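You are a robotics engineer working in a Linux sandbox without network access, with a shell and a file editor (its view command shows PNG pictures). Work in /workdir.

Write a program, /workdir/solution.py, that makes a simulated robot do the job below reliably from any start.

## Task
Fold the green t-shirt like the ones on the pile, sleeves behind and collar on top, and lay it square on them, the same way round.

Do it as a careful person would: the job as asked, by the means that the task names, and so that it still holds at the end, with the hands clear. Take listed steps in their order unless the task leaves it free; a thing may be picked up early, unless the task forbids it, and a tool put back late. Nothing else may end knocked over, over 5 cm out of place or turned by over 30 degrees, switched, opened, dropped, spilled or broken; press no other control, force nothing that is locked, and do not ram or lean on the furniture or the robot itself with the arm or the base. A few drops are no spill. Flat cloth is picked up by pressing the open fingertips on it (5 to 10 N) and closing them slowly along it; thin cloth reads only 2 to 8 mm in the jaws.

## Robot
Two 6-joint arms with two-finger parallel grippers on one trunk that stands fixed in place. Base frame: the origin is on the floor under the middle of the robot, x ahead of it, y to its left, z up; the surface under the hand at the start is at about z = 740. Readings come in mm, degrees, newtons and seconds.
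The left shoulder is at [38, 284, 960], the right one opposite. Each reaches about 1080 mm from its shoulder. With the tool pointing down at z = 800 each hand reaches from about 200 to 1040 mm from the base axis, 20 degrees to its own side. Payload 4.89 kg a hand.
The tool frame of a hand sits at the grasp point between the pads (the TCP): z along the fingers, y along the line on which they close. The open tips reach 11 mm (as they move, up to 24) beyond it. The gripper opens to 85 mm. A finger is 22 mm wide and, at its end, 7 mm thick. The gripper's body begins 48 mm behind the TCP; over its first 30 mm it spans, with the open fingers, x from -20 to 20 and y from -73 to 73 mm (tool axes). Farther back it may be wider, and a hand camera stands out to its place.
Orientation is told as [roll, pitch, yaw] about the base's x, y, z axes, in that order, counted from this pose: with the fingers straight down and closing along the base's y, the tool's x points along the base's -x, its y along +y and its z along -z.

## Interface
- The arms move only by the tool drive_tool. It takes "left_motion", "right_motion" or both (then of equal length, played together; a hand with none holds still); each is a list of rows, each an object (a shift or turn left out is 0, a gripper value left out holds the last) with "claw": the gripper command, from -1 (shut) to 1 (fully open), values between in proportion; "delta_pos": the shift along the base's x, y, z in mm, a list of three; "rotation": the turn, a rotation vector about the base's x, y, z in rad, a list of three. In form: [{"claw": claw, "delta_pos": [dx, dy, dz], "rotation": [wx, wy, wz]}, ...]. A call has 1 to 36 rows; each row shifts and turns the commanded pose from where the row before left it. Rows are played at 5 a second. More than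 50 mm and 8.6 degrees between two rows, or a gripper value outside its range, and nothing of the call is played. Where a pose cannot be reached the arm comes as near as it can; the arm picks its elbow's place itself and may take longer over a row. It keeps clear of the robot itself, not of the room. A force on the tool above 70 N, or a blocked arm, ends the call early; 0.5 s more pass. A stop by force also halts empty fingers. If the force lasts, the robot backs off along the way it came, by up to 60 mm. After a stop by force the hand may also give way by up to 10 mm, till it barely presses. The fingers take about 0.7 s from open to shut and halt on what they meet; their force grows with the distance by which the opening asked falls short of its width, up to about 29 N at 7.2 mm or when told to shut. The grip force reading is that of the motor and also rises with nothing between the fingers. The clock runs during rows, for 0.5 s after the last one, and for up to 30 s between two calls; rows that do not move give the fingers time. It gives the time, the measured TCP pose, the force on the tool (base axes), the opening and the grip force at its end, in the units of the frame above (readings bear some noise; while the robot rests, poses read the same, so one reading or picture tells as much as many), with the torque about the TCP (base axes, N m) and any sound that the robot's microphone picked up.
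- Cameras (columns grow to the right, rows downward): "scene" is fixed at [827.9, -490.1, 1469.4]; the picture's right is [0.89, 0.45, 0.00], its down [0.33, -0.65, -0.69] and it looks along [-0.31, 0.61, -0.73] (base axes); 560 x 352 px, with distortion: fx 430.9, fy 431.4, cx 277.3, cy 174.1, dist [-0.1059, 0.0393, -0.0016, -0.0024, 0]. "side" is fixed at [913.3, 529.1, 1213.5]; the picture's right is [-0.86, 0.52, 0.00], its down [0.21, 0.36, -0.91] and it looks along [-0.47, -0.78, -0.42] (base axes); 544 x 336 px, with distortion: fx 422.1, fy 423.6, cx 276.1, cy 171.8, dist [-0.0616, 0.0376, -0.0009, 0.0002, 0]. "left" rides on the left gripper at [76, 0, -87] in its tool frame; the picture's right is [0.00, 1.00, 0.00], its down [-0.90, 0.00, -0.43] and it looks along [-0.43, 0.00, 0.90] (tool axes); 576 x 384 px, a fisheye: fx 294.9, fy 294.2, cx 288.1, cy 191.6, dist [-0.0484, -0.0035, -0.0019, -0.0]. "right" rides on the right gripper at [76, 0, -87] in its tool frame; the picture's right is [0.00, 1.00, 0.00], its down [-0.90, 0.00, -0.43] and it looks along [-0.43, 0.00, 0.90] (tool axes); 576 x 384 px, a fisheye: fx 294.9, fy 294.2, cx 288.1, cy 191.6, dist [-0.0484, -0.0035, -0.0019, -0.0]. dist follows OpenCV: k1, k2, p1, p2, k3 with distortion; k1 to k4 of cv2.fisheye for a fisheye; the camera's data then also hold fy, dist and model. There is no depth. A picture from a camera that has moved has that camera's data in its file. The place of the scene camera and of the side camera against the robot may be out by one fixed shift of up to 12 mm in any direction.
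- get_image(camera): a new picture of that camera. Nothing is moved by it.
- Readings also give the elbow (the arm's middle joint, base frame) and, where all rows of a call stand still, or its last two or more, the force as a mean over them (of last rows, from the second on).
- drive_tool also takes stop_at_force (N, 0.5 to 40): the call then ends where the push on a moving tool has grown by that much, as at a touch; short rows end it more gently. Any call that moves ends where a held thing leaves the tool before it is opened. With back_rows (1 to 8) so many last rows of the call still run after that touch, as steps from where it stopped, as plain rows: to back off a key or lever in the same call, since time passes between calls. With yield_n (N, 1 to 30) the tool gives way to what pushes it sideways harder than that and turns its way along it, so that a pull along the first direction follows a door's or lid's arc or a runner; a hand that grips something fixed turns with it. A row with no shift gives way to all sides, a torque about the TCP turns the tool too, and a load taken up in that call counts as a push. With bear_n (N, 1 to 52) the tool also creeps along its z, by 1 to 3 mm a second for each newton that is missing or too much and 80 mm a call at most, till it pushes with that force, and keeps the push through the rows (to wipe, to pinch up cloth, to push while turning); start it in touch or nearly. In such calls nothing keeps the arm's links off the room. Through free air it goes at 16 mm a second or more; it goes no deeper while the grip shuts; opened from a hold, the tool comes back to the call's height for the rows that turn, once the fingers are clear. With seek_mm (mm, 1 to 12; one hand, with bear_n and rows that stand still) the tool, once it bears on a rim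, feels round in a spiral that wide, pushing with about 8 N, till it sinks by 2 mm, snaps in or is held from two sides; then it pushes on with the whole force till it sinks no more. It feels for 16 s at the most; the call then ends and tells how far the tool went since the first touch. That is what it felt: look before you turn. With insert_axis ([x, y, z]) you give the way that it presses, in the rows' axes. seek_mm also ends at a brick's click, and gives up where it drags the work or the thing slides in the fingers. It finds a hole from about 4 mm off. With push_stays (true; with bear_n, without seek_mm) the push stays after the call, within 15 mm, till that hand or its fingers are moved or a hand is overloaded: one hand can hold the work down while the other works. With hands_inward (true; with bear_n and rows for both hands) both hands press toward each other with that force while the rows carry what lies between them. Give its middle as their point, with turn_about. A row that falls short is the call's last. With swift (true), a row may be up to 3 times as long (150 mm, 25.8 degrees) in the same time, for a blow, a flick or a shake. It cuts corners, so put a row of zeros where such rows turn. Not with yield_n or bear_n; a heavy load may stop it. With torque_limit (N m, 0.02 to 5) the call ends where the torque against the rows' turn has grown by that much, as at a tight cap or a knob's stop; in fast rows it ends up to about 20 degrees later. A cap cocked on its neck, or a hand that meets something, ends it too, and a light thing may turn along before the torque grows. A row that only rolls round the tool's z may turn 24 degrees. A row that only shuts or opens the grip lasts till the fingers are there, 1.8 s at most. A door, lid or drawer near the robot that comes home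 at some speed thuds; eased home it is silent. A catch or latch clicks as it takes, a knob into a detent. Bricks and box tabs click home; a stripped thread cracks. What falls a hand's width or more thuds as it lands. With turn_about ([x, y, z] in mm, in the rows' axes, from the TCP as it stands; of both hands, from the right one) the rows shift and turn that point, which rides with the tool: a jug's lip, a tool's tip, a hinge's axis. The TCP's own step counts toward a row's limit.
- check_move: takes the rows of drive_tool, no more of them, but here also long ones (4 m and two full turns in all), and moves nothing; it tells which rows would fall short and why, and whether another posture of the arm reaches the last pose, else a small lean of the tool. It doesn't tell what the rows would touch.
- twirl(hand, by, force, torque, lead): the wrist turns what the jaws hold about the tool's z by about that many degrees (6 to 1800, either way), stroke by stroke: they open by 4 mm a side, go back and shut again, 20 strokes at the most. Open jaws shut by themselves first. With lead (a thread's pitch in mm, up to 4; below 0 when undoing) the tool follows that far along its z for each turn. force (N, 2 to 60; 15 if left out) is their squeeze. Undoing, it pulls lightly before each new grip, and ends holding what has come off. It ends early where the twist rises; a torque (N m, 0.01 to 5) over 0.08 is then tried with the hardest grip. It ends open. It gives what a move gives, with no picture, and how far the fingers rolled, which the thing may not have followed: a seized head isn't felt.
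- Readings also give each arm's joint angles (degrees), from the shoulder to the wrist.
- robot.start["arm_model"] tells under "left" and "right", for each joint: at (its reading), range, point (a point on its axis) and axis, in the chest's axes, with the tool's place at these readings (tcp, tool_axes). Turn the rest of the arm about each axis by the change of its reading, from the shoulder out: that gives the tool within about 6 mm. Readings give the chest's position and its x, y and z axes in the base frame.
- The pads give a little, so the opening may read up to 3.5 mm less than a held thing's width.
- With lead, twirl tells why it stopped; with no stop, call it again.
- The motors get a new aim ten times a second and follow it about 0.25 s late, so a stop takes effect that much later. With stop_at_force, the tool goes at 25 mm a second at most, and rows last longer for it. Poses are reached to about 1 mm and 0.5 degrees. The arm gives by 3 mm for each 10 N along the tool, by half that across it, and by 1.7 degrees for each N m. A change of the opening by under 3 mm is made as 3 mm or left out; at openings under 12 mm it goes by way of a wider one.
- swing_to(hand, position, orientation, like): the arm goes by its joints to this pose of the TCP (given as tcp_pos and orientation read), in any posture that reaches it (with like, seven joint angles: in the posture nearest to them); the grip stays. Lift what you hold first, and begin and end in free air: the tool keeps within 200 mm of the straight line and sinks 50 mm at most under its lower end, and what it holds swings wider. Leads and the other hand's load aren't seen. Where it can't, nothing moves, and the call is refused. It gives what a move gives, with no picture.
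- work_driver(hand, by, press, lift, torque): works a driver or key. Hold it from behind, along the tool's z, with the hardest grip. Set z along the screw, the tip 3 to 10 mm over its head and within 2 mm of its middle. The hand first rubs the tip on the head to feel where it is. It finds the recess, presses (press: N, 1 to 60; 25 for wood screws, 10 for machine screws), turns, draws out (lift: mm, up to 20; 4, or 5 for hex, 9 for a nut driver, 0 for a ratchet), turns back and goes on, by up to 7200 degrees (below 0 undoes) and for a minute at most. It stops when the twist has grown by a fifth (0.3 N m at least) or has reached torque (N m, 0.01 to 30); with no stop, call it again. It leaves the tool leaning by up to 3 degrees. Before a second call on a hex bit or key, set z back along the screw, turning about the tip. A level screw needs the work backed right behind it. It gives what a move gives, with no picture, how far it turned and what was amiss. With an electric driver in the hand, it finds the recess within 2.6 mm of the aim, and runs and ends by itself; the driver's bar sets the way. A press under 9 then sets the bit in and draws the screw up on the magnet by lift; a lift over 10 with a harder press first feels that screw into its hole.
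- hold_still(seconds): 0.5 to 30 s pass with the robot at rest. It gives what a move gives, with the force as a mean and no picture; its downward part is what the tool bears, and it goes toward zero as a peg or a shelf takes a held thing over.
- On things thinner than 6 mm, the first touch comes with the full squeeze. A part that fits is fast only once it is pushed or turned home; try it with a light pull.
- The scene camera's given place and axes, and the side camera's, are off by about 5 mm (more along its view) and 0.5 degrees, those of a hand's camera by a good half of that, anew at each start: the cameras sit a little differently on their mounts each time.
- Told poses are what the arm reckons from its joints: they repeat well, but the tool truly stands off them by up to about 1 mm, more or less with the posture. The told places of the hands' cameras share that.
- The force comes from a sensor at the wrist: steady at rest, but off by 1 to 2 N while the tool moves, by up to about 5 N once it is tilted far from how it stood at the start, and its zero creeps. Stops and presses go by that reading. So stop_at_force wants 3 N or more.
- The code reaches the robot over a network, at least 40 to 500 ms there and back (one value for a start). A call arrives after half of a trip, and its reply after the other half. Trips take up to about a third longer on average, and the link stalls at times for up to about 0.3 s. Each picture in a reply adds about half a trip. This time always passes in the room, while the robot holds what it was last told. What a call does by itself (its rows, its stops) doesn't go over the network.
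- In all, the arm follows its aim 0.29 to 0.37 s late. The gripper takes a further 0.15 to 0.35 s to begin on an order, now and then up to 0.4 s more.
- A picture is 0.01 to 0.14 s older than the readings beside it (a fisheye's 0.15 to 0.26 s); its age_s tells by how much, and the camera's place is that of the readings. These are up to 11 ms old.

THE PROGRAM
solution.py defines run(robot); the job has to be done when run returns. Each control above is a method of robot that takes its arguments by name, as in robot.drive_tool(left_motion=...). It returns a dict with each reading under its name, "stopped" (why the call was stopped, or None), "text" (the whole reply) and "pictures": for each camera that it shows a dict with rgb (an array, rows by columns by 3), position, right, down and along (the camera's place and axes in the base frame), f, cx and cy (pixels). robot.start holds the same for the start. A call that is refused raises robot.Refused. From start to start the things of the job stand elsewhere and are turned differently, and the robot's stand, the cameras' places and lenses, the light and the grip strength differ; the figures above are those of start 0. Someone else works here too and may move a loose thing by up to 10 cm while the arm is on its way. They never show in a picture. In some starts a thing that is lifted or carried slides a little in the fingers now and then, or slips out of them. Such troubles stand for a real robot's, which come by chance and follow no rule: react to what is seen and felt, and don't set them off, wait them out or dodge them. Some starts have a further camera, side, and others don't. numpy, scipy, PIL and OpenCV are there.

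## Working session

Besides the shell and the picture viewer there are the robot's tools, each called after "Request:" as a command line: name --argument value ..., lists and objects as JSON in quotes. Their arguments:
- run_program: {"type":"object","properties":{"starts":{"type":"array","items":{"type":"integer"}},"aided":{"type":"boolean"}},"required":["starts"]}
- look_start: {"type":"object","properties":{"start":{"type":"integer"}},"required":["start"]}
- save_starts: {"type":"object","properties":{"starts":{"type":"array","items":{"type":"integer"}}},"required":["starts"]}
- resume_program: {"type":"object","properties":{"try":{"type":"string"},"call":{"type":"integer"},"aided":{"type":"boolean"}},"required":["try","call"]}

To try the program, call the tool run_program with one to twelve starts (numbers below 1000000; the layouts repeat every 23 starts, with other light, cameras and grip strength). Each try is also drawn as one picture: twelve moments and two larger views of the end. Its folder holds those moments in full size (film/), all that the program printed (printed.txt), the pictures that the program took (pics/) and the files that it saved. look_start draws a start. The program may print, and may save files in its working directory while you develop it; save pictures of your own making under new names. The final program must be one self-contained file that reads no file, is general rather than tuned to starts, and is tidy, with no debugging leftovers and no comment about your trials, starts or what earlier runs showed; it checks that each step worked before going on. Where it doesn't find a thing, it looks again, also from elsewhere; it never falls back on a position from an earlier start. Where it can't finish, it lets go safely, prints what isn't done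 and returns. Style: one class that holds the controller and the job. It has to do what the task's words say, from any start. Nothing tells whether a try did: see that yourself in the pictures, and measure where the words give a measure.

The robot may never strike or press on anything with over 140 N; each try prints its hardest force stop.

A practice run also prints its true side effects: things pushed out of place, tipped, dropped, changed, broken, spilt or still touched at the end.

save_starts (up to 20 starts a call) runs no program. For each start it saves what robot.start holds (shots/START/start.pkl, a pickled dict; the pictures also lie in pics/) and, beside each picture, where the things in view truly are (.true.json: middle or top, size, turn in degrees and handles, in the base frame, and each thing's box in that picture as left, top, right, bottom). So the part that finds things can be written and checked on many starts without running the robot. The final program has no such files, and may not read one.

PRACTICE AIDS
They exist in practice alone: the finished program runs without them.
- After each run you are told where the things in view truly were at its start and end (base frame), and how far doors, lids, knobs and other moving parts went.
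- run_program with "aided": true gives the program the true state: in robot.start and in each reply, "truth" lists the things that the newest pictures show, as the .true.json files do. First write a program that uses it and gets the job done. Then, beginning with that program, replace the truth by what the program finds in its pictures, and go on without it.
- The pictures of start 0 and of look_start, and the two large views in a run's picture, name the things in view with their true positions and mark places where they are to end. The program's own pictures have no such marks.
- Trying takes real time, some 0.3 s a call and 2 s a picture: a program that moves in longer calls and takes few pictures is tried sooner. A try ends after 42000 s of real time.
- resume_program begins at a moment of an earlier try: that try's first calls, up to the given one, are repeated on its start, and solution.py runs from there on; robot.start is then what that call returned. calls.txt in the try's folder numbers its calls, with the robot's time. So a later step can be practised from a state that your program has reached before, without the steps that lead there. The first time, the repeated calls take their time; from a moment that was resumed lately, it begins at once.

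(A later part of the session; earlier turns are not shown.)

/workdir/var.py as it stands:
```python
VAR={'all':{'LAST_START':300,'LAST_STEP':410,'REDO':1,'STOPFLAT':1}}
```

```bash
cd /workdir; sed -n 520,830p core.py
```

```text
            _, poses = self.lean_for({"right": [*end, TABLE + 290, 0, 0, 0], "left": self.parked("left")})
            if poses is None:
                raise Setback("the pile is out of reach")
            self.travel(poses)
            self.pictures.append(self.snap("right"))

    def survey(self):
        """Finds the table's edges, the pile and the shirt, from other places if they do not show at once."""
        middle = (self.pose("left")[1] + self.pose("right")[1]) / 2
        self.pictures = []
        for shift in (0, -200, 200):
            for lean in (10, -12):
                self.travel({hand: np.array([480, middle + shift + 250 * SIDE[hand], TABLE + 400, 0, lean, 0]) for hand in HANDS})
                self.pictures += [self.snap(hand) for hand in HANDS]
            self.find_table()
            pile, shirt = largest(blend(self.pictures, TABLE + 30, redness)[0] > 0.5), self.cloth(TABLE + 25)
            if min(area_of(pile), area_of(shirt)) > 5e3:
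                self.find_pile(GRID[pile].mean(0))
                self.width = 1.39 * self.pile_size[0]
                self.place = GRID[shirt].mean(0)
                return
        raise Setback("the pile or the shirt is not in view")

    def find_shirt(self):
        """The shirt's blob, seen from right above it. Searches along the table if it is not where it was left."""
        height, apart, thickness = self.VIEWS[self.stage]
        for y in (0, -300, 300, 0):
            self.look(self.place, height, apart)
            mask = self.cloth(TABLE + thickness)
            seen = area_of(mask) > 5e3
            self.place, former = GRID[mask].mean(0) if seen else np.array([self.near + 350, y]), self.place
            if seen and np.linalg.norm(self.place - former) < 140:
                return mask
        raise Setback("the shirt is not in view")

    def work_place(self):
        """Where the hem is to lie when the shirt is spread, collar near, between the pile and the table's end."""
        hem = np.array([max(self.near + 10, 340) + 1.44 * self.width, min(0, self.left_edge - 255), 180])
        while hem[1] < self.left_edge - 255:
            if self.off_pile(to_base(hem, *points_along(self.shape()).T)).min() > 45 and hem[1] > self.pile_edge():
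                break
            hem[1] += 5
        return hem[:2]

    def pile_edge(self):
        return float(corners_of(self.pile, self.pile_size)[:, 1].max())

    def off_pile(self, places):
        """How far places lie outside the pile's outline; negative on it."""
        return (np.abs(to_frame(self.pile, places)) - self.pile_size / 2).max(-1)

    def floor_at(self, place):
        """The height of what lies under the cloth within a finger's reach of a place."""
        return self.pile_top if self.off_pile(place) < 32 else TABLE

    def shape(self, folded=()):
        """The shirt's outline in its frame, with these sides (+1, -1) folded in."""
        half = self.HALF * self.width
        narrow = np.vstack([half[:self.HEM + 1], half[self.SHOULDER:]])
        narrow[2, 0] = np.interp(self.pile_size[1] / 2, *narrow[[3, 2], ::-1].T)
        narrow[1:3, 1] = self.pile_size[1] / 2
        return np.vstack([narrow if 1 in folded else half, ((narrow if -1 in folded else half) * [1, -1])[-2:0:-1]])

    def misfits(self, mask, frame, folded=()):
        """How far the hem, the sides and the collar end lie off the shape, each at its worst but for a few points."""
        points = points_along(self.shape(folded))
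        off = np.abs(sample(depth_of(mask), to_base(frame, *points.T)))
        along, across = points.T / self.width
        parts = [(along < 0.01) & (np.abs(across) < 0.4), (along > 0.15) & (along < 0.75), (along > 1.25) & (np.abs(across) < 0.3)]
        return np.array([np.percentile(off[part], 85) for part in parts])

    # ---- Gripping

    def plan_grips(self, choices, limit=np.inf):
        """Picks the easiest of several choices, each a cost and a grip for each hand that takes part. A grip is a
        closing heading and a track that begins at the pinch, with yaws counted from there. Gives the tracks or None."""
        options = []
        for cost, grips in choices:
            ways = [[(0.6 * abs(off) + 0.02 * abs(yaw + 60 * SIDE[hand]), np.array(track, float) + [0, 0, 0, yaw, 0, 0])
                     for off in (0, -20, 20, -40, 40) for yaw in wrap(closing + off - 90, 180) + np.array([-180, 0, 180])
                     if abs(yaw) < 165] for hand, (closing, track) in grips.items()]
            options += [(cost + sum(extra for extra, _ in pick), dict(zip(grips, (track for _, track in pick))))
                        for pick in itertools.product(*ways)]
        best = None
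        for cost, tracks in sorted(options, key=lambda option: option[0]):
            if cost >= limit:
                break
            extra, fitted = self.fit_tracks(tracks, limit=limit - cost)
            if fitted is not None:
                limit, best = cost + extra, fitted
        return best

    def drift_at(self, hand, place, height):
        """How far the cloth round a place lies off where the last look showed it, as a hovering hand sees it."""
        green, seen = blend([self.snap(hand)], height, greenness)
        points = GRID[seen & (np.linalg.norm(GRID - place, axis=-1) < 55)]
        if len(points) < 300:
            return np.zeros(2)
        now = sample(green, points) > 0.5
        then = cv2.GaussianBlur(np.float32(blend(self.pictures, height, greenness)[0] > 0.5), (0, 0), 0.8)
        shifts = np.array(list(itertools.product(np.arange(-14, 15, 2.0), repeat=2)))
        errors = np.array([np.abs(sample(then, points - shift) - now).mean() for shift in shifts])
        best = np.argmin(errors + 6e-4 * np.linalg.norm(shifts, axis=1))
        if errors[best] > 0.2:
            raise Setback("the cloth is not where it was seen")
        return shifts[best]

    def pinch(self, plan, inward, opening, height, least=0.7):
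        """Pinches cloth of a height where the tracks begin. The finger on the inward side keeps its place.
        A hand that gets less than the least thickness tries again, wider and farther in."""
        poses = {hand: track[0] for hand, track in plan.items()}
        self.travel({hand: self.above(hand, poses[hand], self.HOVER) if hand in poses else self.parked(hand) for hand in HANDS}, opening)
        poses = {hand: pose + [*self.drift_at(hand, pose[:2], pose[2] + height), 0, 0, 0, 0] for hand, pose in poses.items()}
        ways = {hand: unit(pose[3] + 90) * np.copysign(1, unit(pose[3] + 90) @ inward[hand]) for hand, pose in poses.items()}
        for wanted in (least, 0.7, 0.7):
            on_table = all(pose[2] == TABLE for pose in poses.values())
            self.move({hand: [pose + [0, 0, 6 if on_table else 14, 0, 0, 0]] for hand, pose in poses.items()}, step=30)
            self.gripping = list(plan)
            self.drive({hand: [{"delta_pos": [0, 0, -0.1]}] * (3 if on_table else 8)
                        + [{"claw": claw_for(gap), "delta_pos": [*(ways[hand] * opening / 12), 0.2]}
                           for gap in np.linspace(opening, 0, 7)[1:]]
                        + [{"delta_pos": [0, 0, 0.1]}] * 2 for hand in poses}, bear_n=self.PRESS)
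            poses = {hand: pose + [*(6 * ways[hand]), 0, 0, 0, 0] for hand, pose in poses.items() if not self.holds(hand, wanted)}
            if not poses:
                return
            self.let_go(list(poses), rise=40)
            opening += 10
            self.move({hand: [self.above(hand, pose, 50)] * 3 for hand, pose in poses.items()}, [opening] * 3)
        raise Setback("a pinch came up empty")

    def lift_along(self, plan, last, step):
        """Takes pinched cloth along the tracks up to a pose. If a hand loses it on the way up, it is laid back."""
        try:
            self.move({hand: track[1:last + 1] for hand, track in plan.items()}, step=step, rest=1)
            self.check_grips()
        except Setback:
            passed = np.argmin(sum(np.linalg.norm((np.array(track[:last + 1]) - self.pose(hand))[:, :3], axis=1)
                                   for hand, track in plan.items()))
            self.move({hand: track[passed:] if passed > 3 else [*track[passed:0:-1], track[0] + [0, 0, 14, 0, 0, 0]]
                       for hand, track in plan.items()}, step=step)
            self.let_go(list(plan))
            raise

    def let_go(self, hands, opening=22.0, rise=90.0):
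        """Opens a little and lifts the hands."""
        poses = {hand: self.pose(hand) for hand in hands}
        self.gripping = [hand for hand in self.gripping if hand not in hands]
        self.drive({hand: [{"claw": claw_for(opening)}] for hand in hands})
        self.move({hand: [self.above(hand, pose, height) for height in (30, rise)] for hand, pose in poses.items()}, step=30)

    def inside(self, mask, place, depth):
        """The point nearest to a place that lies so deep in a blob."""
        points = GRID[depth_of(mask) >= depth]
        return points[np.argmin(np.linalg.norm(points - place, axis=1))]

    # ---- Unfolding

    # The way of the hands as they lay a hanging shirt out: how far before the end, and how high.
    LAY = [(425, 470), (425, 405), (365, 320), (255, 190), (135, 80), (45, 30), (0, 12)]

    def tension(self):
        line = self.pose("left")[:3] - self.pose("right")[:3]
        pull = np.array(self.state["right_wrist_force"]) - np.array(self.state["left_wrist_force"])
        return float(pull @ line / np.linalg.norm(line) / 2)

    def on_free_table(self, mask):
        return mask & (GRID[..., 0] > self.near) & (GRID[..., 1] < self.left_edge) & (self.off_pile(GRID) > 24)

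    def pick_grips(self, mask):
        """Two places to hang the shirt from: the hem's corners if they show and have not just failed to flatten it;
        else the ends of an edge that was not held last; on a heap, its two farthest ends.
        Also tells whether they are the hem's, the one on the frame's left first."""
        end, by_hem = self.last_lay or (None, False)
        frame = fit_shape(mask, self.shape(), range(0, 360, 6), None if by_hem else end)
        depth = depth_of(mask)
        shared = np.abs(sample(depth, to_base(frame, *points_along(self.shape()).T))) < 12
        mask = self.on_free_table(mask)
        if shared.mean() > 0.3 and area_of(mask) > 0.85 * self.width ** 2:
            pairs = [((self.HEM, 1), (self.HEM, -1))] + [
                ((one, side), (other, side * turn)) for one, other, turn in (
                    (self.CUFF, self.NECK, -1), (self.CUFF, self.CUFF, -1), (self.CUFF, self.HEM, 1), (self.CUFF, self.NECK, 1))
                for side in (1, -1)]
            for pair in pairs[int(by_hem and end[2] == 0):]:
                marks = np.array([to_base(frame, *(self.HALF[mark] * [1, side] * self.width)) for mark, side in pair])
                hem = pair is pairs[0]
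                if (np.abs(sample(depth, marks)) < (55 if hem else 35)).all():
                    return [self.inside(mask, mark, 12 if hem else 13) for mark in marks], hem
        rim = cv2.convexHull(np.argwhere(depth_of(mask) >= 13).astype(np.int32))
        if end is not None:
            pairs = [pair for pair in itertools.combinations(place_of(cv2.approxPolyDP(rim, 16 / CELL, True)[:, 0]), 2)
                     if to_frame(end, np.array(pair))[:, 0].min() < -70 and np.linalg.norm(pair[0] - pair[1]) > 170]
            if pairs:
                return list(min(pairs, key=lambda pair: abs(np.linalg.norm(pair[0] - pair[1]) - 0.92 * self.width) / 2
                                + np.abs(sample(depth, np.linspace(*pair)) - 13).mean() + 35 * self.chance.random())), False
        return list(max(itertools.combinations(place_of(rim[:, 0]), 2), key=lambda pair: np.linalg.norm(pair[0] - pair[1]))), False

    def pair_tracks(self, stops, span):
        """Tracks of two hands a span apart. A stop is their middle, their height and the heading from right to left."""
        return {hand: np.array([[*(middle + SIDE[hand] * span / 2 * unit(line)), TABLE + z, line, 0, 0]
                                for middle, z, line in stops]) for hand in HANDS}

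    def lay_stops(self, end, line):
        """The stops of a lay that ends in a frame, after a first one at which the shirt is drawn taut."""
        drop = 0 if end[2] == 0 else 45
        hang = to_base(end, -295.0)
        hang[0] = min(hang[0], 600)
        return [(hang, 490 - drop, line)] + [(to_base(end, -run), z - drop * z / 470, line) for run, z in self.LAY]

    def cross_lay(self, line):
        """Where a lay along the table ends best, so that the hands can swap the corners that trail."""
        near_hand = "left" if line else "right"
        costs = {}
        for y in np.arange(self.left_edge - 40, min(self.pile_edge() + 400, self.left_edge - 41), -40):
            end = np.array([max(self.near + 45, 350) + 145, y, 90])
            cost, _ = self.fit_tracks(self.pair_tracks([(middle, z, line) for middle, z, _ in self.lay_stops(end, line)[2::5]], 320),
                                      {hand: np.zeros(6) for hand in HANDS})
            corner = [end[0] + 165, y - (300 if line else 360), TABLE, 45 * SIDE[near_hand], 0, 0]
            costs[tuple(end)] = cost + self.lean_for({near_hand: corner})[0] + 0.02 * abs(y - self.work_place()[1] - 200)
        return np.array(min(costs, key=costs.get))

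    def plan_lay(self, places, owners, lays):
        """Plans to take places in one of these orders of hands and to lay them out in one of these ways."""
        choices = []
        for order, (end, line) in itertools.product(owners, lays):
            held = dict(zip(order, places))
            first = wrap(heading(held["left"] - held["right"]) - 90) + 90
            if abs(first - 90) > 125:
                continue
            stops = self.lay_stops(end, line)
            middle, span = np.mean(places, axis=0), np.linalg.norm(places[0] - places[1])
            rising = [(middle + part * (stops[0][0] - middle), 150 + part * (stops[0][1] - 150), first + part * (line - first))
                      for part in (0.25, 0.5, 0.75, 1)]
            parts = [self.pair_tracks([(middle, 0, first), (middle, 150, first)], span),
                     self.pair_tracks(rising, np.clip(span - 25, 200, max(260, span - 70))), self.pair_tracks(stops[2::5], 295)]
            tracks = {hand: np.vstack([part[hand] for part in parts]) - [0, 0, 0, first, 0, 0] for hand in HANDS}
            for hand, track in tracks.items():
                track[0, 2] = self.floor_at(held[hand])
            choices.append((0.1 * abs(line - first), {hand: (first + 90, tracks[hand]) for hand in HANDS}))
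        return self.plan_grips(choices)

    def spread(self, mask, face_up):
        """Lifts the shirt by two places, draws it taut and lays it out. Hem corners that the hands can take the
        right way round are laid ahead, which leaves the shirt face down with the collar near. Else it is laid along
        the table if it fits there, so that either hand can take either corner next."""
        thickness = self.VIEWS[self.stage][2]
        if area_of(self.on_free_table(mask)) < 0.5 * area_of(mask) and self.off_pile(GRID[mask]).min() < -40:
            self.take_off(mask)
            return
        places, hem = self.pick_grips(mask)
        self.stage, self.last_lay, self.touch_ups = self.FLAT, None, 0
        lays, plan = [(np.r_[self.work_place() - [15, 0], 0], 90)], None
        if hem:
            plan = self.plan_lay(places, [HANDS if face_up else HANDS[::-1]], lays)
        elif np.linalg.norm(places[0] - places[1]) > 345:
            plan = self.plan_lay(places, [HANDS, HANDS[::-1]], lays)
        if plan is None:
            lays = [(self.cross_lay(line), line) for line in (180, 0)]
            plan = self.plan_lay(places, [HANDS, HANDS[::-1]], lays)
        if plan is None:
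            self.drag_away(mask, [(place, heading(self.place - place)) for place in places], 30.0, thickness)
            return
        ends = {hand: track[-1] for hand, track in plan.items()}
        end, line = min(lays, key=lambda lay: abs(wrap(lay[1] - heading(ends["left"] - ends["right"]))))
        stops = self.lay_stops(end, line)

        def tracks(stops, span):
            return {hand: [[x, y, max(z, self.floor_at([x, y]) + 12), ends[hand][3], 0, 0] for x, y, z in track[:, :3]]
                    for hand, track in self.pair_tracks(stops, span).items()}

        def in_reach(span):
            return self.fit_tracks(tracks([stops[0], stops[2], stops[-1]], span), ends)[1] is not None

        self.pinch(plan, {hand: self.place - track[0][:2] for hand, track in plan.items()}, 30.0 if hem else 40.0, thickness)
        self.move({hand: track[1:-2] for hand, track in plan.items()}, rest=3)
        self.check_grips()
        span = np.linalg.norm(self.pose("left")[:2] - self.pose("right")[:2])
        slack, pull = self.tension(), 0.0
        while pull < 1.3 and span < (470 if line == 90 else 335) and in_reach(span + 15):
            span += 18 if pull > 0.4 or hem else 26
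            self.carry(tracks(stops[:1], span), rest=2)
            pull = self.tension() - slack
        self.place = to_base(end, -200.0)
        self.carry(tracks(stops[1:], span - np.clip(4 + 3 * pull, 11 * (pull < 1.3), 16)), step=42)
        self.let_go(HANDS)
        self.last_lay = end, hem

    def take_off(self, mask):
        """Takes the shirt off the pile by its top layer, near the collar's end."""
        top = mask & (self.off_pile(GRID) < 0)
        place = self.inside(top, to_base(self.pile, self.pile_size[0] / 2), min(34, depth_of(top).max()))
        self.drag_away(mask, [(place, self.pile[2] + turn) for turn in (90, 0)], 42.0, 12)
        self.find_pile(self.pile[:2])

    def drag_away(self, mask, grips, opening, thickness):
        """Takes the shirt with one hand by one of these grips, each a place and a closing heading,
        and draws it out on the free part of the table."""
        middle = GRID[mask].mean(0)
        plan = self.plan_grips([(10 * rank + 80 * (self.draw_end(hand)[1] < self.work_place()[1] + 150), {hand: (
            closing, [[*place, self.floor_at(place), 0, 0, 0], [*middle, TABLE + 260, 0, 0, 0]])})
            for rank, (place, closing) in enumerate(grips) for hand in HANDS])
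        if plan is None:
            raise Setback("the shirt is out of reach")
        self.pinch(plan, {hand: middle - track[0][:2] for hand, track in plan.items()}, opening, thickness)
        self.stage, self.place = self.FLAT, middle
        self.move({hand: track[1:] for hand, track in plan.items()}, step=32)
        self.check_grips()
        self.draw_out(*plan)

    def draw_end(self, hand):
        """Where a line across the free part of the table ends, as far as a hand can follow it."""
        end = np.array([max(self.near + 220, 560), self.work_place()[1] + 190, 90])
```

```bash
cd /workdir; sed -n 830,1140p core.py; cat dev.py
```

```text
        end = np.array([max(self.near + 220, 560), self.work_place()[1] + 190, 90])
        while end[1] > 0 and self.lean_for({hand: [*end[:2], TABLE + 12, 0, 0, 0]})[0] > 45:
            end[1] -= 20
        return end

    def draw_out(self, hand):
        """Lays what hangs from one hand out in a line across the free part of the table."""
        here, end = self.pose(hand), self.draw_end(hand)
        stops = [(0.8 * here[:2] + 0.2 * to_base(end, -400.0), 530)] + [
            (to_base(end, -0.9 * run), z + 0.1 * run) for run, z in self.LAY[:-2] + self.LAY[-1:]]
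        self.stage, self.last_lay, self.place = self.FLAT, None, to_base(end, -200.0)
        self.carry({hand: [[*place, TABLE + z, here[3] / 2, 0, 0] for place, z in stops]})
        self.let_go([hand])

    def put_down(self):
        """After a setback: lays down what is still held and frees the hands."""
        self.gripping = [hand for hand in HANDS if self.holds(hand)]
        poses = {hand: self.pose(hand) for hand in self.gripping}
        floor = max((self.floor_at(pose[:2]) for pose in poses.values()), default=TABLE)
        height = min((pose[2] - floor for pose in poses.values()), default=0)
        if height > 110 and len(poses) == 1:
            self.travel({hand: self.parked(hand) for hand in HANDS if hand not in poses})
            self.draw_out(*poses)
        elif poses:
            if height > 30:
                self.carry({hand: [pose - [0, 0, height - 30, 0, 0, 0]] for hand, pose in poses.items()})
            self.let_go(list(poses))

    # ---- Folding

    OPEN3, INSET3, SIDE3, SHORT, TILT, APART3, UTMOST = 56.0, 5.0, 23.0, 7.0, 12.0, 0.0, 62.0
    NSLEEVE, NHEM = 7.0, 10.0

    def recognise(self, mask):
        """The frame of a shirt that lies smooth, collar near, and which of its sides are folded in."""
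        for count in range(min(self.stage, self.STRIP), self.HEAP, -1):
            folded = (1, -1)[:count]
            frame = fit_shape(mask, self.shape(folded), range(168, 193, 3))
            limits = np.array([30, 18, 22]) + count * np.array([5, 3, 1])
            if (self.misfits(mask, frame, folded) < limits).all() and abs(frame[2] - 180) < 15:
                return frame, folded
        return None, None

    def turn_over(self, folds, way, lean, drop, opening, height, apart=0.0):
        """Pinches places and lays each over a crease, in the direction of a unit vector.
        A fold is a place and a point on its crease. Tells whether they could be reached."""
        grips = []
        for place, crease in folds:
            held = place + way * opening / 2
            arm = (crease - held) @ way
            outward = place - np.mean([place for place, _ in folds], axis=0)
            held = held + apart * outward / max(np.linalg.norm(outward), 1)
            track = [[*place, TABLE, 0, 0, 0]]
            for part, rise in ((0.25, 0.45), (0.8, 0.8), (1.3, 0.65), (1.75, 0.3)):
                track.append([*(held + way * arm * part), TABLE + max(rise * arm, 4) + drop * part / 2, 0, *(way * lean * part / 2)])
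            track.append([*(held + way * (2 * arm - 8)), TABLE + drop, 0, *(way * lean)])
            grips.append((heading(way), track))
        plan = self.plan_grips([(0, dict(zip(order, grips))) for order in itertools.permutations(HANDS, len(grips))])
        if plan is None:
            return False
        self.pinch(plan, {hand: way for hand in plan}, opening, height)
        self.lift_along(plan, 5, 32)
        self.let_go(list(plan))
        return True

    def through_collar(self, mask, frame):
        """The frame turned about the hem's middle so that it runs through the middle of the collar."""
        points = points_along(self.shape())
        points = points[(points[:, 0] > 1.25 * self.width) & (np.abs(points[:, 1]) < 0.3 * self.width)]
        depth, turns = depth_of(mask), np.arange(-3.5, 3.6, 0.25)
        errors = [sample(depth, to_base(frame + [0, 0, turn], *points.T)).std() for turn in turns]
        return frame + [0, 0, turns[np.argmin(errors)]]

    def fold_side(self, mask, frame, side):
        """Folds one side with its sleeve onto the shirt's back."""
        line = to_frame(frame, outline_of(mask))
        hem = np.median(line[(np.abs(line[:, 1] - side * 90) < 30) & (line[:, 0] < 100), 0])
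        edge = line[(np.abs(line[:, 0] - hem - 33) < 12) & (line[:, 1] * side > 0)]
        sleeve = line[line[:, 0] > 0.95 * self.width]
        reach = (sleeve[:, 1] * side).max()
        outer = sleeve[sleeve[:, 1] * side > reach - 25].mean(0)
        half = self.pile_size[1] / 2
        folds = [(self.inside(mask, to_base(frame, outer[0], outer[1] - side * 8), 16), to_base(frame, 0.0, side * (half - self.NSLEEVE))),
                 (to_base(frame, hem + 28.0, np.median(edge[:, 1]) - side * 16), to_base(frame, 0.0, side * (half - self.NHEM)))]
        manner = {"way": -side * unit(frame[2] + 90), "lean": 40.0, "drop": 16.0, "opening": 26.0, "height": 4.0}
        if not (self.turn_over(folds, **manner) or all(self.turn_over([fold], **manner) for fold in folds)):
            raise Setback("the fold is out of reach")

    def loose_end(self, mask, frame):
        """A fold that takes in the worst of what sticks out beside the creases, and its direction; or None."""
        line = to_frame(frame, outline_of(mask))
        middle = np.mean([np.median(line[side * line[:, 1] > 50, 1]) for side in (1, -1)])
        beyond = np.abs(line[:, 1] - middle) - self.pile_size[1] / 2
        if beyond.max() < 10:
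            return None
        along, across = line[np.argmax(beyond)]
        side = np.sign(across)
        along = np.clip(along, line[:, 0].min() + 16, line[:, 0].max() - 16)
        place = to_base(frame, along, across - side * 5)
        crease = to_base(frame, along, middle + side * (self.pile_size[1] / 2 - 24 + 0.2 * beyond.max()))
        return [(place, crease)], -side * unit(frame[2] + 90)

    def fold_half(self, mask, frame):
        """Folds the hem's half onto the collar's."""
        line = to_frame(frame, outline_of(mask))
        crease = to_base(frame, line[:, 0].max() - self.pile_size[0] - 5)
        end = line[line[:, 0] < line[:, 0].min() + 90]
        across = [side * (np.percentile(side * end[:, 1], 85) - 22) for side in (1, -1)]
        corners = to_base(frame, np.array([end[np.abs(end[:, 1] - at) < 8, 0].min() for at in across]), np.array(across))
        way = unit(frame[2])
        if not any(self.turn_over([(corner + inset * way, crease) for corner in corners], way,
                                  lean=45.0, drop=26.0, opening=32.0, height=8.0, apart=-3.0) for inset in (13, 28, 45)):
            self.stage = self.HEAP
            raise Setback("the fold is out of reach")
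        self.place = crease + unit(frame[2]) * self.pile_size[0] / 2

    # ---- Stacking

    def slide_pile(self, side, distance, leans):
        """Pushes the pile along its axes by its lowest shirt, with the right hand's open fingertips.
        The side is the heading of the push in the pile's frame. The hand leans back by the first lean that it can."""
        way = unit(self.pile[2] + side)
        touch = self.pile[:2] - way * (self.pile_size[side // 90 % 2] / 2 + 16)
        for lean, yaw in itertools.product(leans, sorted(wrap(self.pile[2] + side + np.array([0, 180])), key=abs)):
            before, after = (np.array([*(touch + way * (run + 0.2 * lean)), TABLE - 5 + 0.07 * lean, yaw, *(-way * lean)])
                             for run in (-28, distance))
            if self.usable("right", [before, after, before + [0, 0, 110, 0, 0, 0]])[2].all():
                self.travel({"left": self.parked("left"), "right": self.above("right", before, 110)})
                self.move({"right": [before + [0, 0, 25, 0, 0, 0]]})
                self.move({"right": [before, after]}, step=14, rest=1)
                clear = after - [*(30 * way), 0, 0, 0, 0]
                self.move({"right": [clear, self.above("right", clear, 110)]}, step=30)
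                self.pile[:2] += distance * way
                return
        raise Setback("the pile is out of reach")

    def bring_pile_in_reach(self):
        """Finds the pile anew, and slides it a little toward the left hand if that cannot reach across it."""
        def in_reach(shift, lean):
            corner = to_base(self.pile, self.pile_size[0] / 2 + 16, self.pile_size[1] / 2 - 15) + shift
            return arm_balls("left", [*corner, self.pile_top + 230, self.pile[2] - 90, *(lean * unit(135))])[2] > 0

        def will_do(runs):
            shift = to_base(self.pile, -runs[0], runs[1]) - self.pile[:2]
            corners = corners_of(self.pile, self.pile_size) + shift
            return in_reach(shift, 50) and corners[:, 0].min() > self.near + 20 and corners[:, 1].max() < self.place[1] - 125

        slides = sorted(itertools.product([0, *range(30, 220, 10)], repeat=2), key=lambda runs: sum(runs) + 40 * all(runs))
        for _ in range(4):
            self.find_pile(self.pile[:2])
            if in_reach(0, self.UTMOST):
                return
            if self.pile_home is None:
                self.pile_home = self.pile[:2].copy()
            for side, distance in zip((180, 90), next(filter(will_do, slides), ())):
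                if distance:
                    self.slide_pile(side, distance, [0])
        raise Setback("the pile is out of reach")

    def restore_pile(self):
        """Slides the pile back to where it stood, if it was moved."""
        if self.pile_home is None:
            return
        for extra in range(5, 30, 5):
            self.look_at_pile(self.pile[:2])
            measure = greenness if self.stage == self.STACKED else redness
            self.pile[:2] = GRID[hull_of(largest(blend(self.pictures, self.pile_top + 10, measure)[0] > 0.5))].mean(0)
            missing = to_frame(self.pile, self.pile_home)
            if np.abs(missing).max() < 20:
                return
            self.slide_pile(90 * (round(heading(missing) / 90) % 4), np.abs(missing).max() + extra, [28, 22, 16, 8, 0])
        raise Setback("the pile is not back in its place")

    def lay_on_pile(self, frame, size):
        """Hangs the folded shirt from the corners of its fold and lays it on the pile, collar end first.
        One that lies collar near is turned face up by this."""
        opening, top = self.OPEN3, self.pile_top
        bite = self.INSET3 + opening / 2
        length, fold, turn = size[0] - bite, -size[0] / 2, wrap(self.pile[2] - frame[2], 180)
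        grips = {}
        for hand in HANDS:
            across = SIDE[hand] * (size[1] / 2 - self.SIDE3)
            now = across * np.sign(unit(frame[2])[0])
            place = to_base(frame, fold + self.INSET3, now)
            track = [[*place, self.floor_at(place), 0, *(-self.TILT * unit(frame[2]))],
                     [*to_base(frame, fold + bite + 30, now), self.floor_at(frame[:2]) + 90, 0, 0, 0],
                     [*to_base(frame, fold + bite + 110, now), top + length + 50, 0, 0, 0]]
            for run, z in ((length + 15, length + 35), (length + 15, length - 10), (0.7 * length, 0.55 * length),
                           (0.35 * length, 0.25 * length), (15, 20), (0, 14)):
                track.append([*to_base(self.pile, fold + bite - self.SHORT + run, across + SIDE[hand] * self.APART3), top + z, turn, 0, 0])
            grips[hand] = frame[2], track
        plan = self.plan_grips([(0, grips)])
        if plan is None:
            raise Setback("the pile is out of reach")
        self.pinch(plan, {hand: unit(frame[2]) for hand in plan}, opening, 16, least=2.2)
        self.lift_along(plan, 1, 26)
        self.move({hand: track[2:4] for hand, track in plan.items()}, step=26, rest=3)
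        self.check_grips()
        self.stage, self.place = self.STACKED, self.pile[:2].copy()
        self.move({hand: track[4:] for hand, track in plan.items()}, step=26, rest=1)
        self.let_go(HANDS, 32.0)

    def faults(self, mask, height):
        """How far the shirt on the pile is from neat in several ways, each as a part of what may be."""
        frame, size = box_of(hull_of(mask), self.pile[2])
        line = to_frame(frame, outline_of(mask))
        size[1] = sum(np.median(side * line[(side * line[:, 1] > 0) & (np.abs(line[:, 0]) < 0.35 * size[0]), 1]) for side in (1, -1))
        wanted = self.pile_size + 8
        corners = to_frame(self.pile, corners_of(frame, size))
        edges = np.array([corners[:2, 0].mean(), -corners[2:, 0].mean(), corners[::3, 1].mean(), -corners[1:3, 1].mean()])
        red = (blend(self.pictures, self.pile_top - 10, redness)[0] > 0.5) & (depth_of(mask) > -150)
        red = cv2.morphologyEx(red.astype(np.uint8), cv2.MORPH_OPEN, np.ones((3, 3))) > 0
        shown = GRID[self.print_on(mask, height + 12)]
        return frame, size, {
            "its edges are off the pile's": np.abs(edges - np.repeat(wanted, 2) / 2).max() / 25,
            "it lies askew": abs(frame[2] - self.pile[2]) / 10,
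            "its size is off": np.abs(size - wanted).max() / 25,
            "it is not square": (1 - area_of(mask) / size.prod()) / 0.2,
            "a corner is missing": -sample(depth_of(mask), corners_of(frame, size)).min() / 45,
            "something sticks out": (np.abs(line) - size / 2).max() / 15,
            "its front is not in the middle on top": abs(to_frame(frame, shown)[:, 1].mean()) / 25 if len(shown) > 200 else 2.0,
            "the pile has shifted": (np.abs(to_frame(self.pile, GRID[red])) - wanted / 2).max(initial=0) / 20}

    def check_stack(self):
        """Looks at the shirt on the pile, and lays it anew or takes it off if it is not neat and there is time.
        Gives what is wrong with it if it is to stay, else None."""
        height = self.pile_top + 14
        self.look_at_pile(self.pile[:2])
        mask = self.cloth(height)
        if area_of(mask & (self.off_pile(GRID) < 0)) < 1e4:
            self.stage = self.FLAT
            self.find_pile(self.pile[:2])
            return None
        frame, size, faults = self.faults(mask, height)
        wrong = [fault for fault, part in faults.items() if part > (0.85 if self.state["t"] < 450 else 1.0)]
        if not wrong or self.state["t"] > self.LAST_START:
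            return wrong
        self.note("on the pile, but " + " and ".join(wrong))
        self.touch_ups += 1
        if self.touch_ups == 1 and set(wrong) <= set(list(faults)[:4]) and np.abs(size - self.pile_size).max() < 35:
            self.lay_on_pile(frame, np.maximum(size, self.pile_size * [1, 0]))
        else:
            self.take_off(mask)
        return None

    # ---- The job

    def advance(self):
        """Looks at the shirt on the table and takes the step that it needs next."""
        if self.stage == self.PACKET:
            self.bring_pile_in_reach()
        mask = self.find_shirt()
        if self.stage == self.PACKET:
            frame, size = box_of(hull_of(mask), 180.0)
            if np.abs(size - self.pile_size).max() < 35 and abs(frame[2] - 180) < 20:
                self.note("laying it on the pile")
                self.touch_ups = 0
                self.lay_on_pile(frame, size)
                return
        face_up = self.stage != self.HEAP and area_of(self.print_on(mask, TABLE + 3)) > 1000
        frame, folded = (None, None) if face_up else self.recognise(mask)
        loose = self.loose_end(mask, frame) if folded == (1, -1) else None
        if frame is None or (loose and self.touch_ups > 2):
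            self.note("spreading the shirt")
            self.spread(mask, face_up)
        elif loose:
            self.note("tucking in")
            self.stage, self.touch_ups = self.STRIP, self.touch_ups + 1
            self.turn_over(*loose, lean=40.0, drop=20.0, opening=22.0, height=6.0)
        else:
            self.stage = len(folded) + 1
            self.note(f"fold {self.stage} of 3")
            if self.stage == self.PACKET:
                self.fold_half(mask, frame)
            else:
                self.fold_side(mask, frame if folded else self.through_collar(mask, frame), -1 if folded else 1)

    def attempt(self, step):
        """Takes a step. If it fails, puts down what is held, or at last just lets go. Tells whether it worked."""
        for action in (step, self.put_down, self.put_down, lambda: self.let_go(HANDS, 40.0)):
            try:
                action()
                return action is step
            except (Setback, self.robot.Refused, ValueError, IndexError, TypeError, cv2.error) as setback:
                self.note(f"setback: {setback}")
        return False

    def step(self):
        if self.place is None:
            self.survey()
        elif self.stage == self.STACKED:
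            self.wrong = self.check_stack()
        else:
            self.advance()

    def run(self):
        failures = 0
        while self.wrong is None and failures < 6 and self.state["t"] < self.LAST_STEP:
            failures = 0 if self.attempt(self.step) else failures + 1
        restored = self.attempt(self.restore_pile) or self.attempt(self.restore_pile)
        self.attempt(lambda: self.travel({hand: self.parked(hand) for hand in HANDS}))
        undone = ["the shirt is not folded and on the pile"] if self.wrong is None else self.wrong
        undone += [] if restored else ["the pile is not back in its place"]
        self.note("not done: " + "; ".join(undone) if undone else "done: the shirt lies folded on the pile")


def run(robot):
    ShirtFolder(robot).run()


import time, json, traceback, os
class Dev(ShirtFolder):
    STOPFLAT=0;REDO=0;RELAY=0;SECOND={};MODE=''
    def __init__(s, robot):
        super().__init__(robot); s.t0=time.time(); s.k=0; s.truth={t['name']:t for t in robot.start.get('truth',[])};s.stacks=0
        s.__dict__.update(VAR.get('all',{}));v=VAR.get(os.getcwd().split('start')[-1].split('/')[-1].rstrip('abcdefghijklmnopqrstuvwxyz').split('x')[0],{});s.note('VAR %s'%v);s.__dict__.update(v)
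    def note(s,text):
        open('log.txt','a').write(f"[{s.state['t']:.0f}s w{time.time()-s.t0:.0f}] {text}\n")
        if text.startswith('setback'): open('tb.txt','a').write(f"[{s.state['t']:.0f}] "+traceback.format_exc()+s.state['text']+'\n')
        if 'done:' in text[:10]: print(text)
    def snap(s,hand):
        r=s.robot.get_image(camera=hand)
        for t in r.get('truth',[]) or []: s.truth[t['name']]=t
        return {**r['pictures'][hand],'opening':s.state[f'{hand}_finger_gap']}
    def extra(s,*cams):
        for c in cams:
            if c in s.robot.start['pictures']:
                for t in s.robot.get_image(camera=c).get('truth',[]) or []: s.truth[t['name']]=t
    def dump(s,tag,mask,pts=(),h=TABLE+3):
        views=[top_view(p,h) for p in s.pictures];w=sum(t for _,t in views)
        im=(sum(c*t[...,None] for c,t in views)/np.maximum(w,1e-12)[...,None]).astype('u1')
        s.k+=1;g=s.truth.get('green t-shirt',{})
        np.savez_compressed(f'v{s.k:02d}_{tag}.npz',im=im,mask=mask,pts=np.array(pts),truth=json.dumps(s.truth),table=[s.near,s.far,s.left_edge],pile=np.r_[s.pile,s.pile_size,s.pile_top],t=s.state['t'])
        s.note(f"view {s.k} {tag} area {mask.sum()*4/1e3:.0f} top {g.get('top_z')} open {g.get('lies_open')}")
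    def piles(s): return ' '.join(f"{n[7:-8]} {t['centre'][:2]} {t['yaw']}" for n,t in s.truth.items() if n.startswith('folded'))
    def find_pile(s,c):
        super().find_pile(c);s.note(f'pile {s.pile.round()} {s.pile_size.round()} top {s.pile_top:.0f} table {s.near:.0f} {s.far:.0f} {s.left_edge:.0f} | {s.piles()}')
    def slide_pile(s,*a):
        super().slide_pile(*a);s.extra('scene');s.note(f'slid {np.round(a[:2])} {s.pose("right").round()} | {s.piles()}')
    def find_shirt(s):
        m=super().find_shirt();s.seen=m;return m
    def recognise(s,mask):
        f,fo=super().recognise(mask)
        if f is not None: s.dump(('flat','side','strip')[len(fo)],mask,to_base(f,*s.shape(fo).T),TABLE+s.VIEWS[s.stage][2]);s.note(f'fit {f.round()} mis {s.misfits(mask,f,fo).round()}')
        elif s.stage>=0:
            k=(1,-1)[:s.stage];g=fit_shape(mask,s.shape(k),range(168,193,3));s.note(f'nofit stage {s.stage} {g.round()} mis {s.misfits(mask,g,k).round()}')
        if f is not None and s.stacks and s.STOPFLAT: s.LAST_STEP=0;raise Setback('STOPFLAT')
        return f,fo
    def pick_grips(s,mask):
        p,hem=super().pick_grips(mask);s.dump('u',mask,p,TABLE+s.VIEWS[s.stage][2]);s.note(f'hem {hem} chord {np.linalg.norm(p[0]-p[1]):.0f}');return p,hem
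    def spread(s,*a):
        super().spread(*a);s.note(f'lay {s.last_lay} face_up {a[1]}')
    def pinch(s,plan,*a,**k):
        s.note('plan '+str({h:np.array(t)[[0,len(t)//2,-1]].round().astype(int).tolist() for h,t in plan.items()}))
        super().pinch(plan,*a,**k);s.note('pinched '+' '.join(f"{h[0]} {s.state[h+'_finger_gap']} z{s.pose(h)[2]:.0f}" for h in plan))
    def let_go(s,hands,*a,**k):
        s.note('let go '+' '.join(f"{h[0]} {s.state[h+'_finger_gap']}" for h in hands)+f' {k or ""}')
        if s.stage>=3: s.extra('scene','side')
        super().let_go(hands,*a,**k)
    def move(s,*a,**k):
        super().move(*a,**k)
        if s.stage>=3 and len(s.gripping)==2: s.note('gaps '+' '.join(f"{h[0]} {s.state[h+'_finger_gap']}" for h in HANDS)+f" z {s.pose('right')[2]:.0f} pull {s.tension():.1f}")
    def check_grips(s):
        super().check_grips()
        if s.stage>=3 and s.pose('right')[2]>950 and s.pose('right')[1]<s.pile[1]: s.extra('scene','side')
    def lay_on_pile(s,f,size):
        if s.stage==3: s.dump('packet',s.seen,corners_of(f,size),TABLE+16)
        s.note(f'packet {f.round()} {size.round()}');super().lay_on_pile(f,size)
    def faults(s,mask,h):
        f,size,F=super().faults(mask,h);s.extra('scene','side');s.dump('done',mask,corners_of(s.pile,s.pile_size+10),h);s.stacks+=1
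        s.note(f'final off {to_frame(s.pile,f[:2]).round()} turn {f[2]-s.pile[2]:.1f} size {size.round()} faults {np.round(list(F.values()),2)} | {s.piles()}')
        if s.RELAY and max(F.values())<.85 and s.state['t']<s.LAST_START: s.RELAY=0;F[list(F)[0]]=1.1;s.note('FORCED relay')
        elif s.REDO and max(F.values())<.85: s.REDO=0;F[list(F)[5]]=1.1;s.note('FORCED redo')
        return f,size,F
    def drag_away(s,*a):
        if s.stage==4: s.REDO=0;s.__dict__.update(s.SECOND)
        s.note('drag away');super().drag_away(*a)
    def step(s):
        if s.MODE=='push' and s.place is not None:
            s.place=s.work_place();s.bring_pile_in_reach();s.wrong=[];return
        super().step()
def run(robot):
    d=Dev(robot)
    try: d.run()
    except Exception as e:
        d.note(traceback.format_exc()+d.state['text']);print('EXC',str(e)[:100])
    d.extra('scene','side');d.note('end '+d.piles())
```

```bash
cd /workdir; cat core.py dev.py var.py > solution.py; cp core.py tmp/core_014.py; python3 -c "import ast;ast.parse(open('solution.py').read())"
```

```text
(no output)
```

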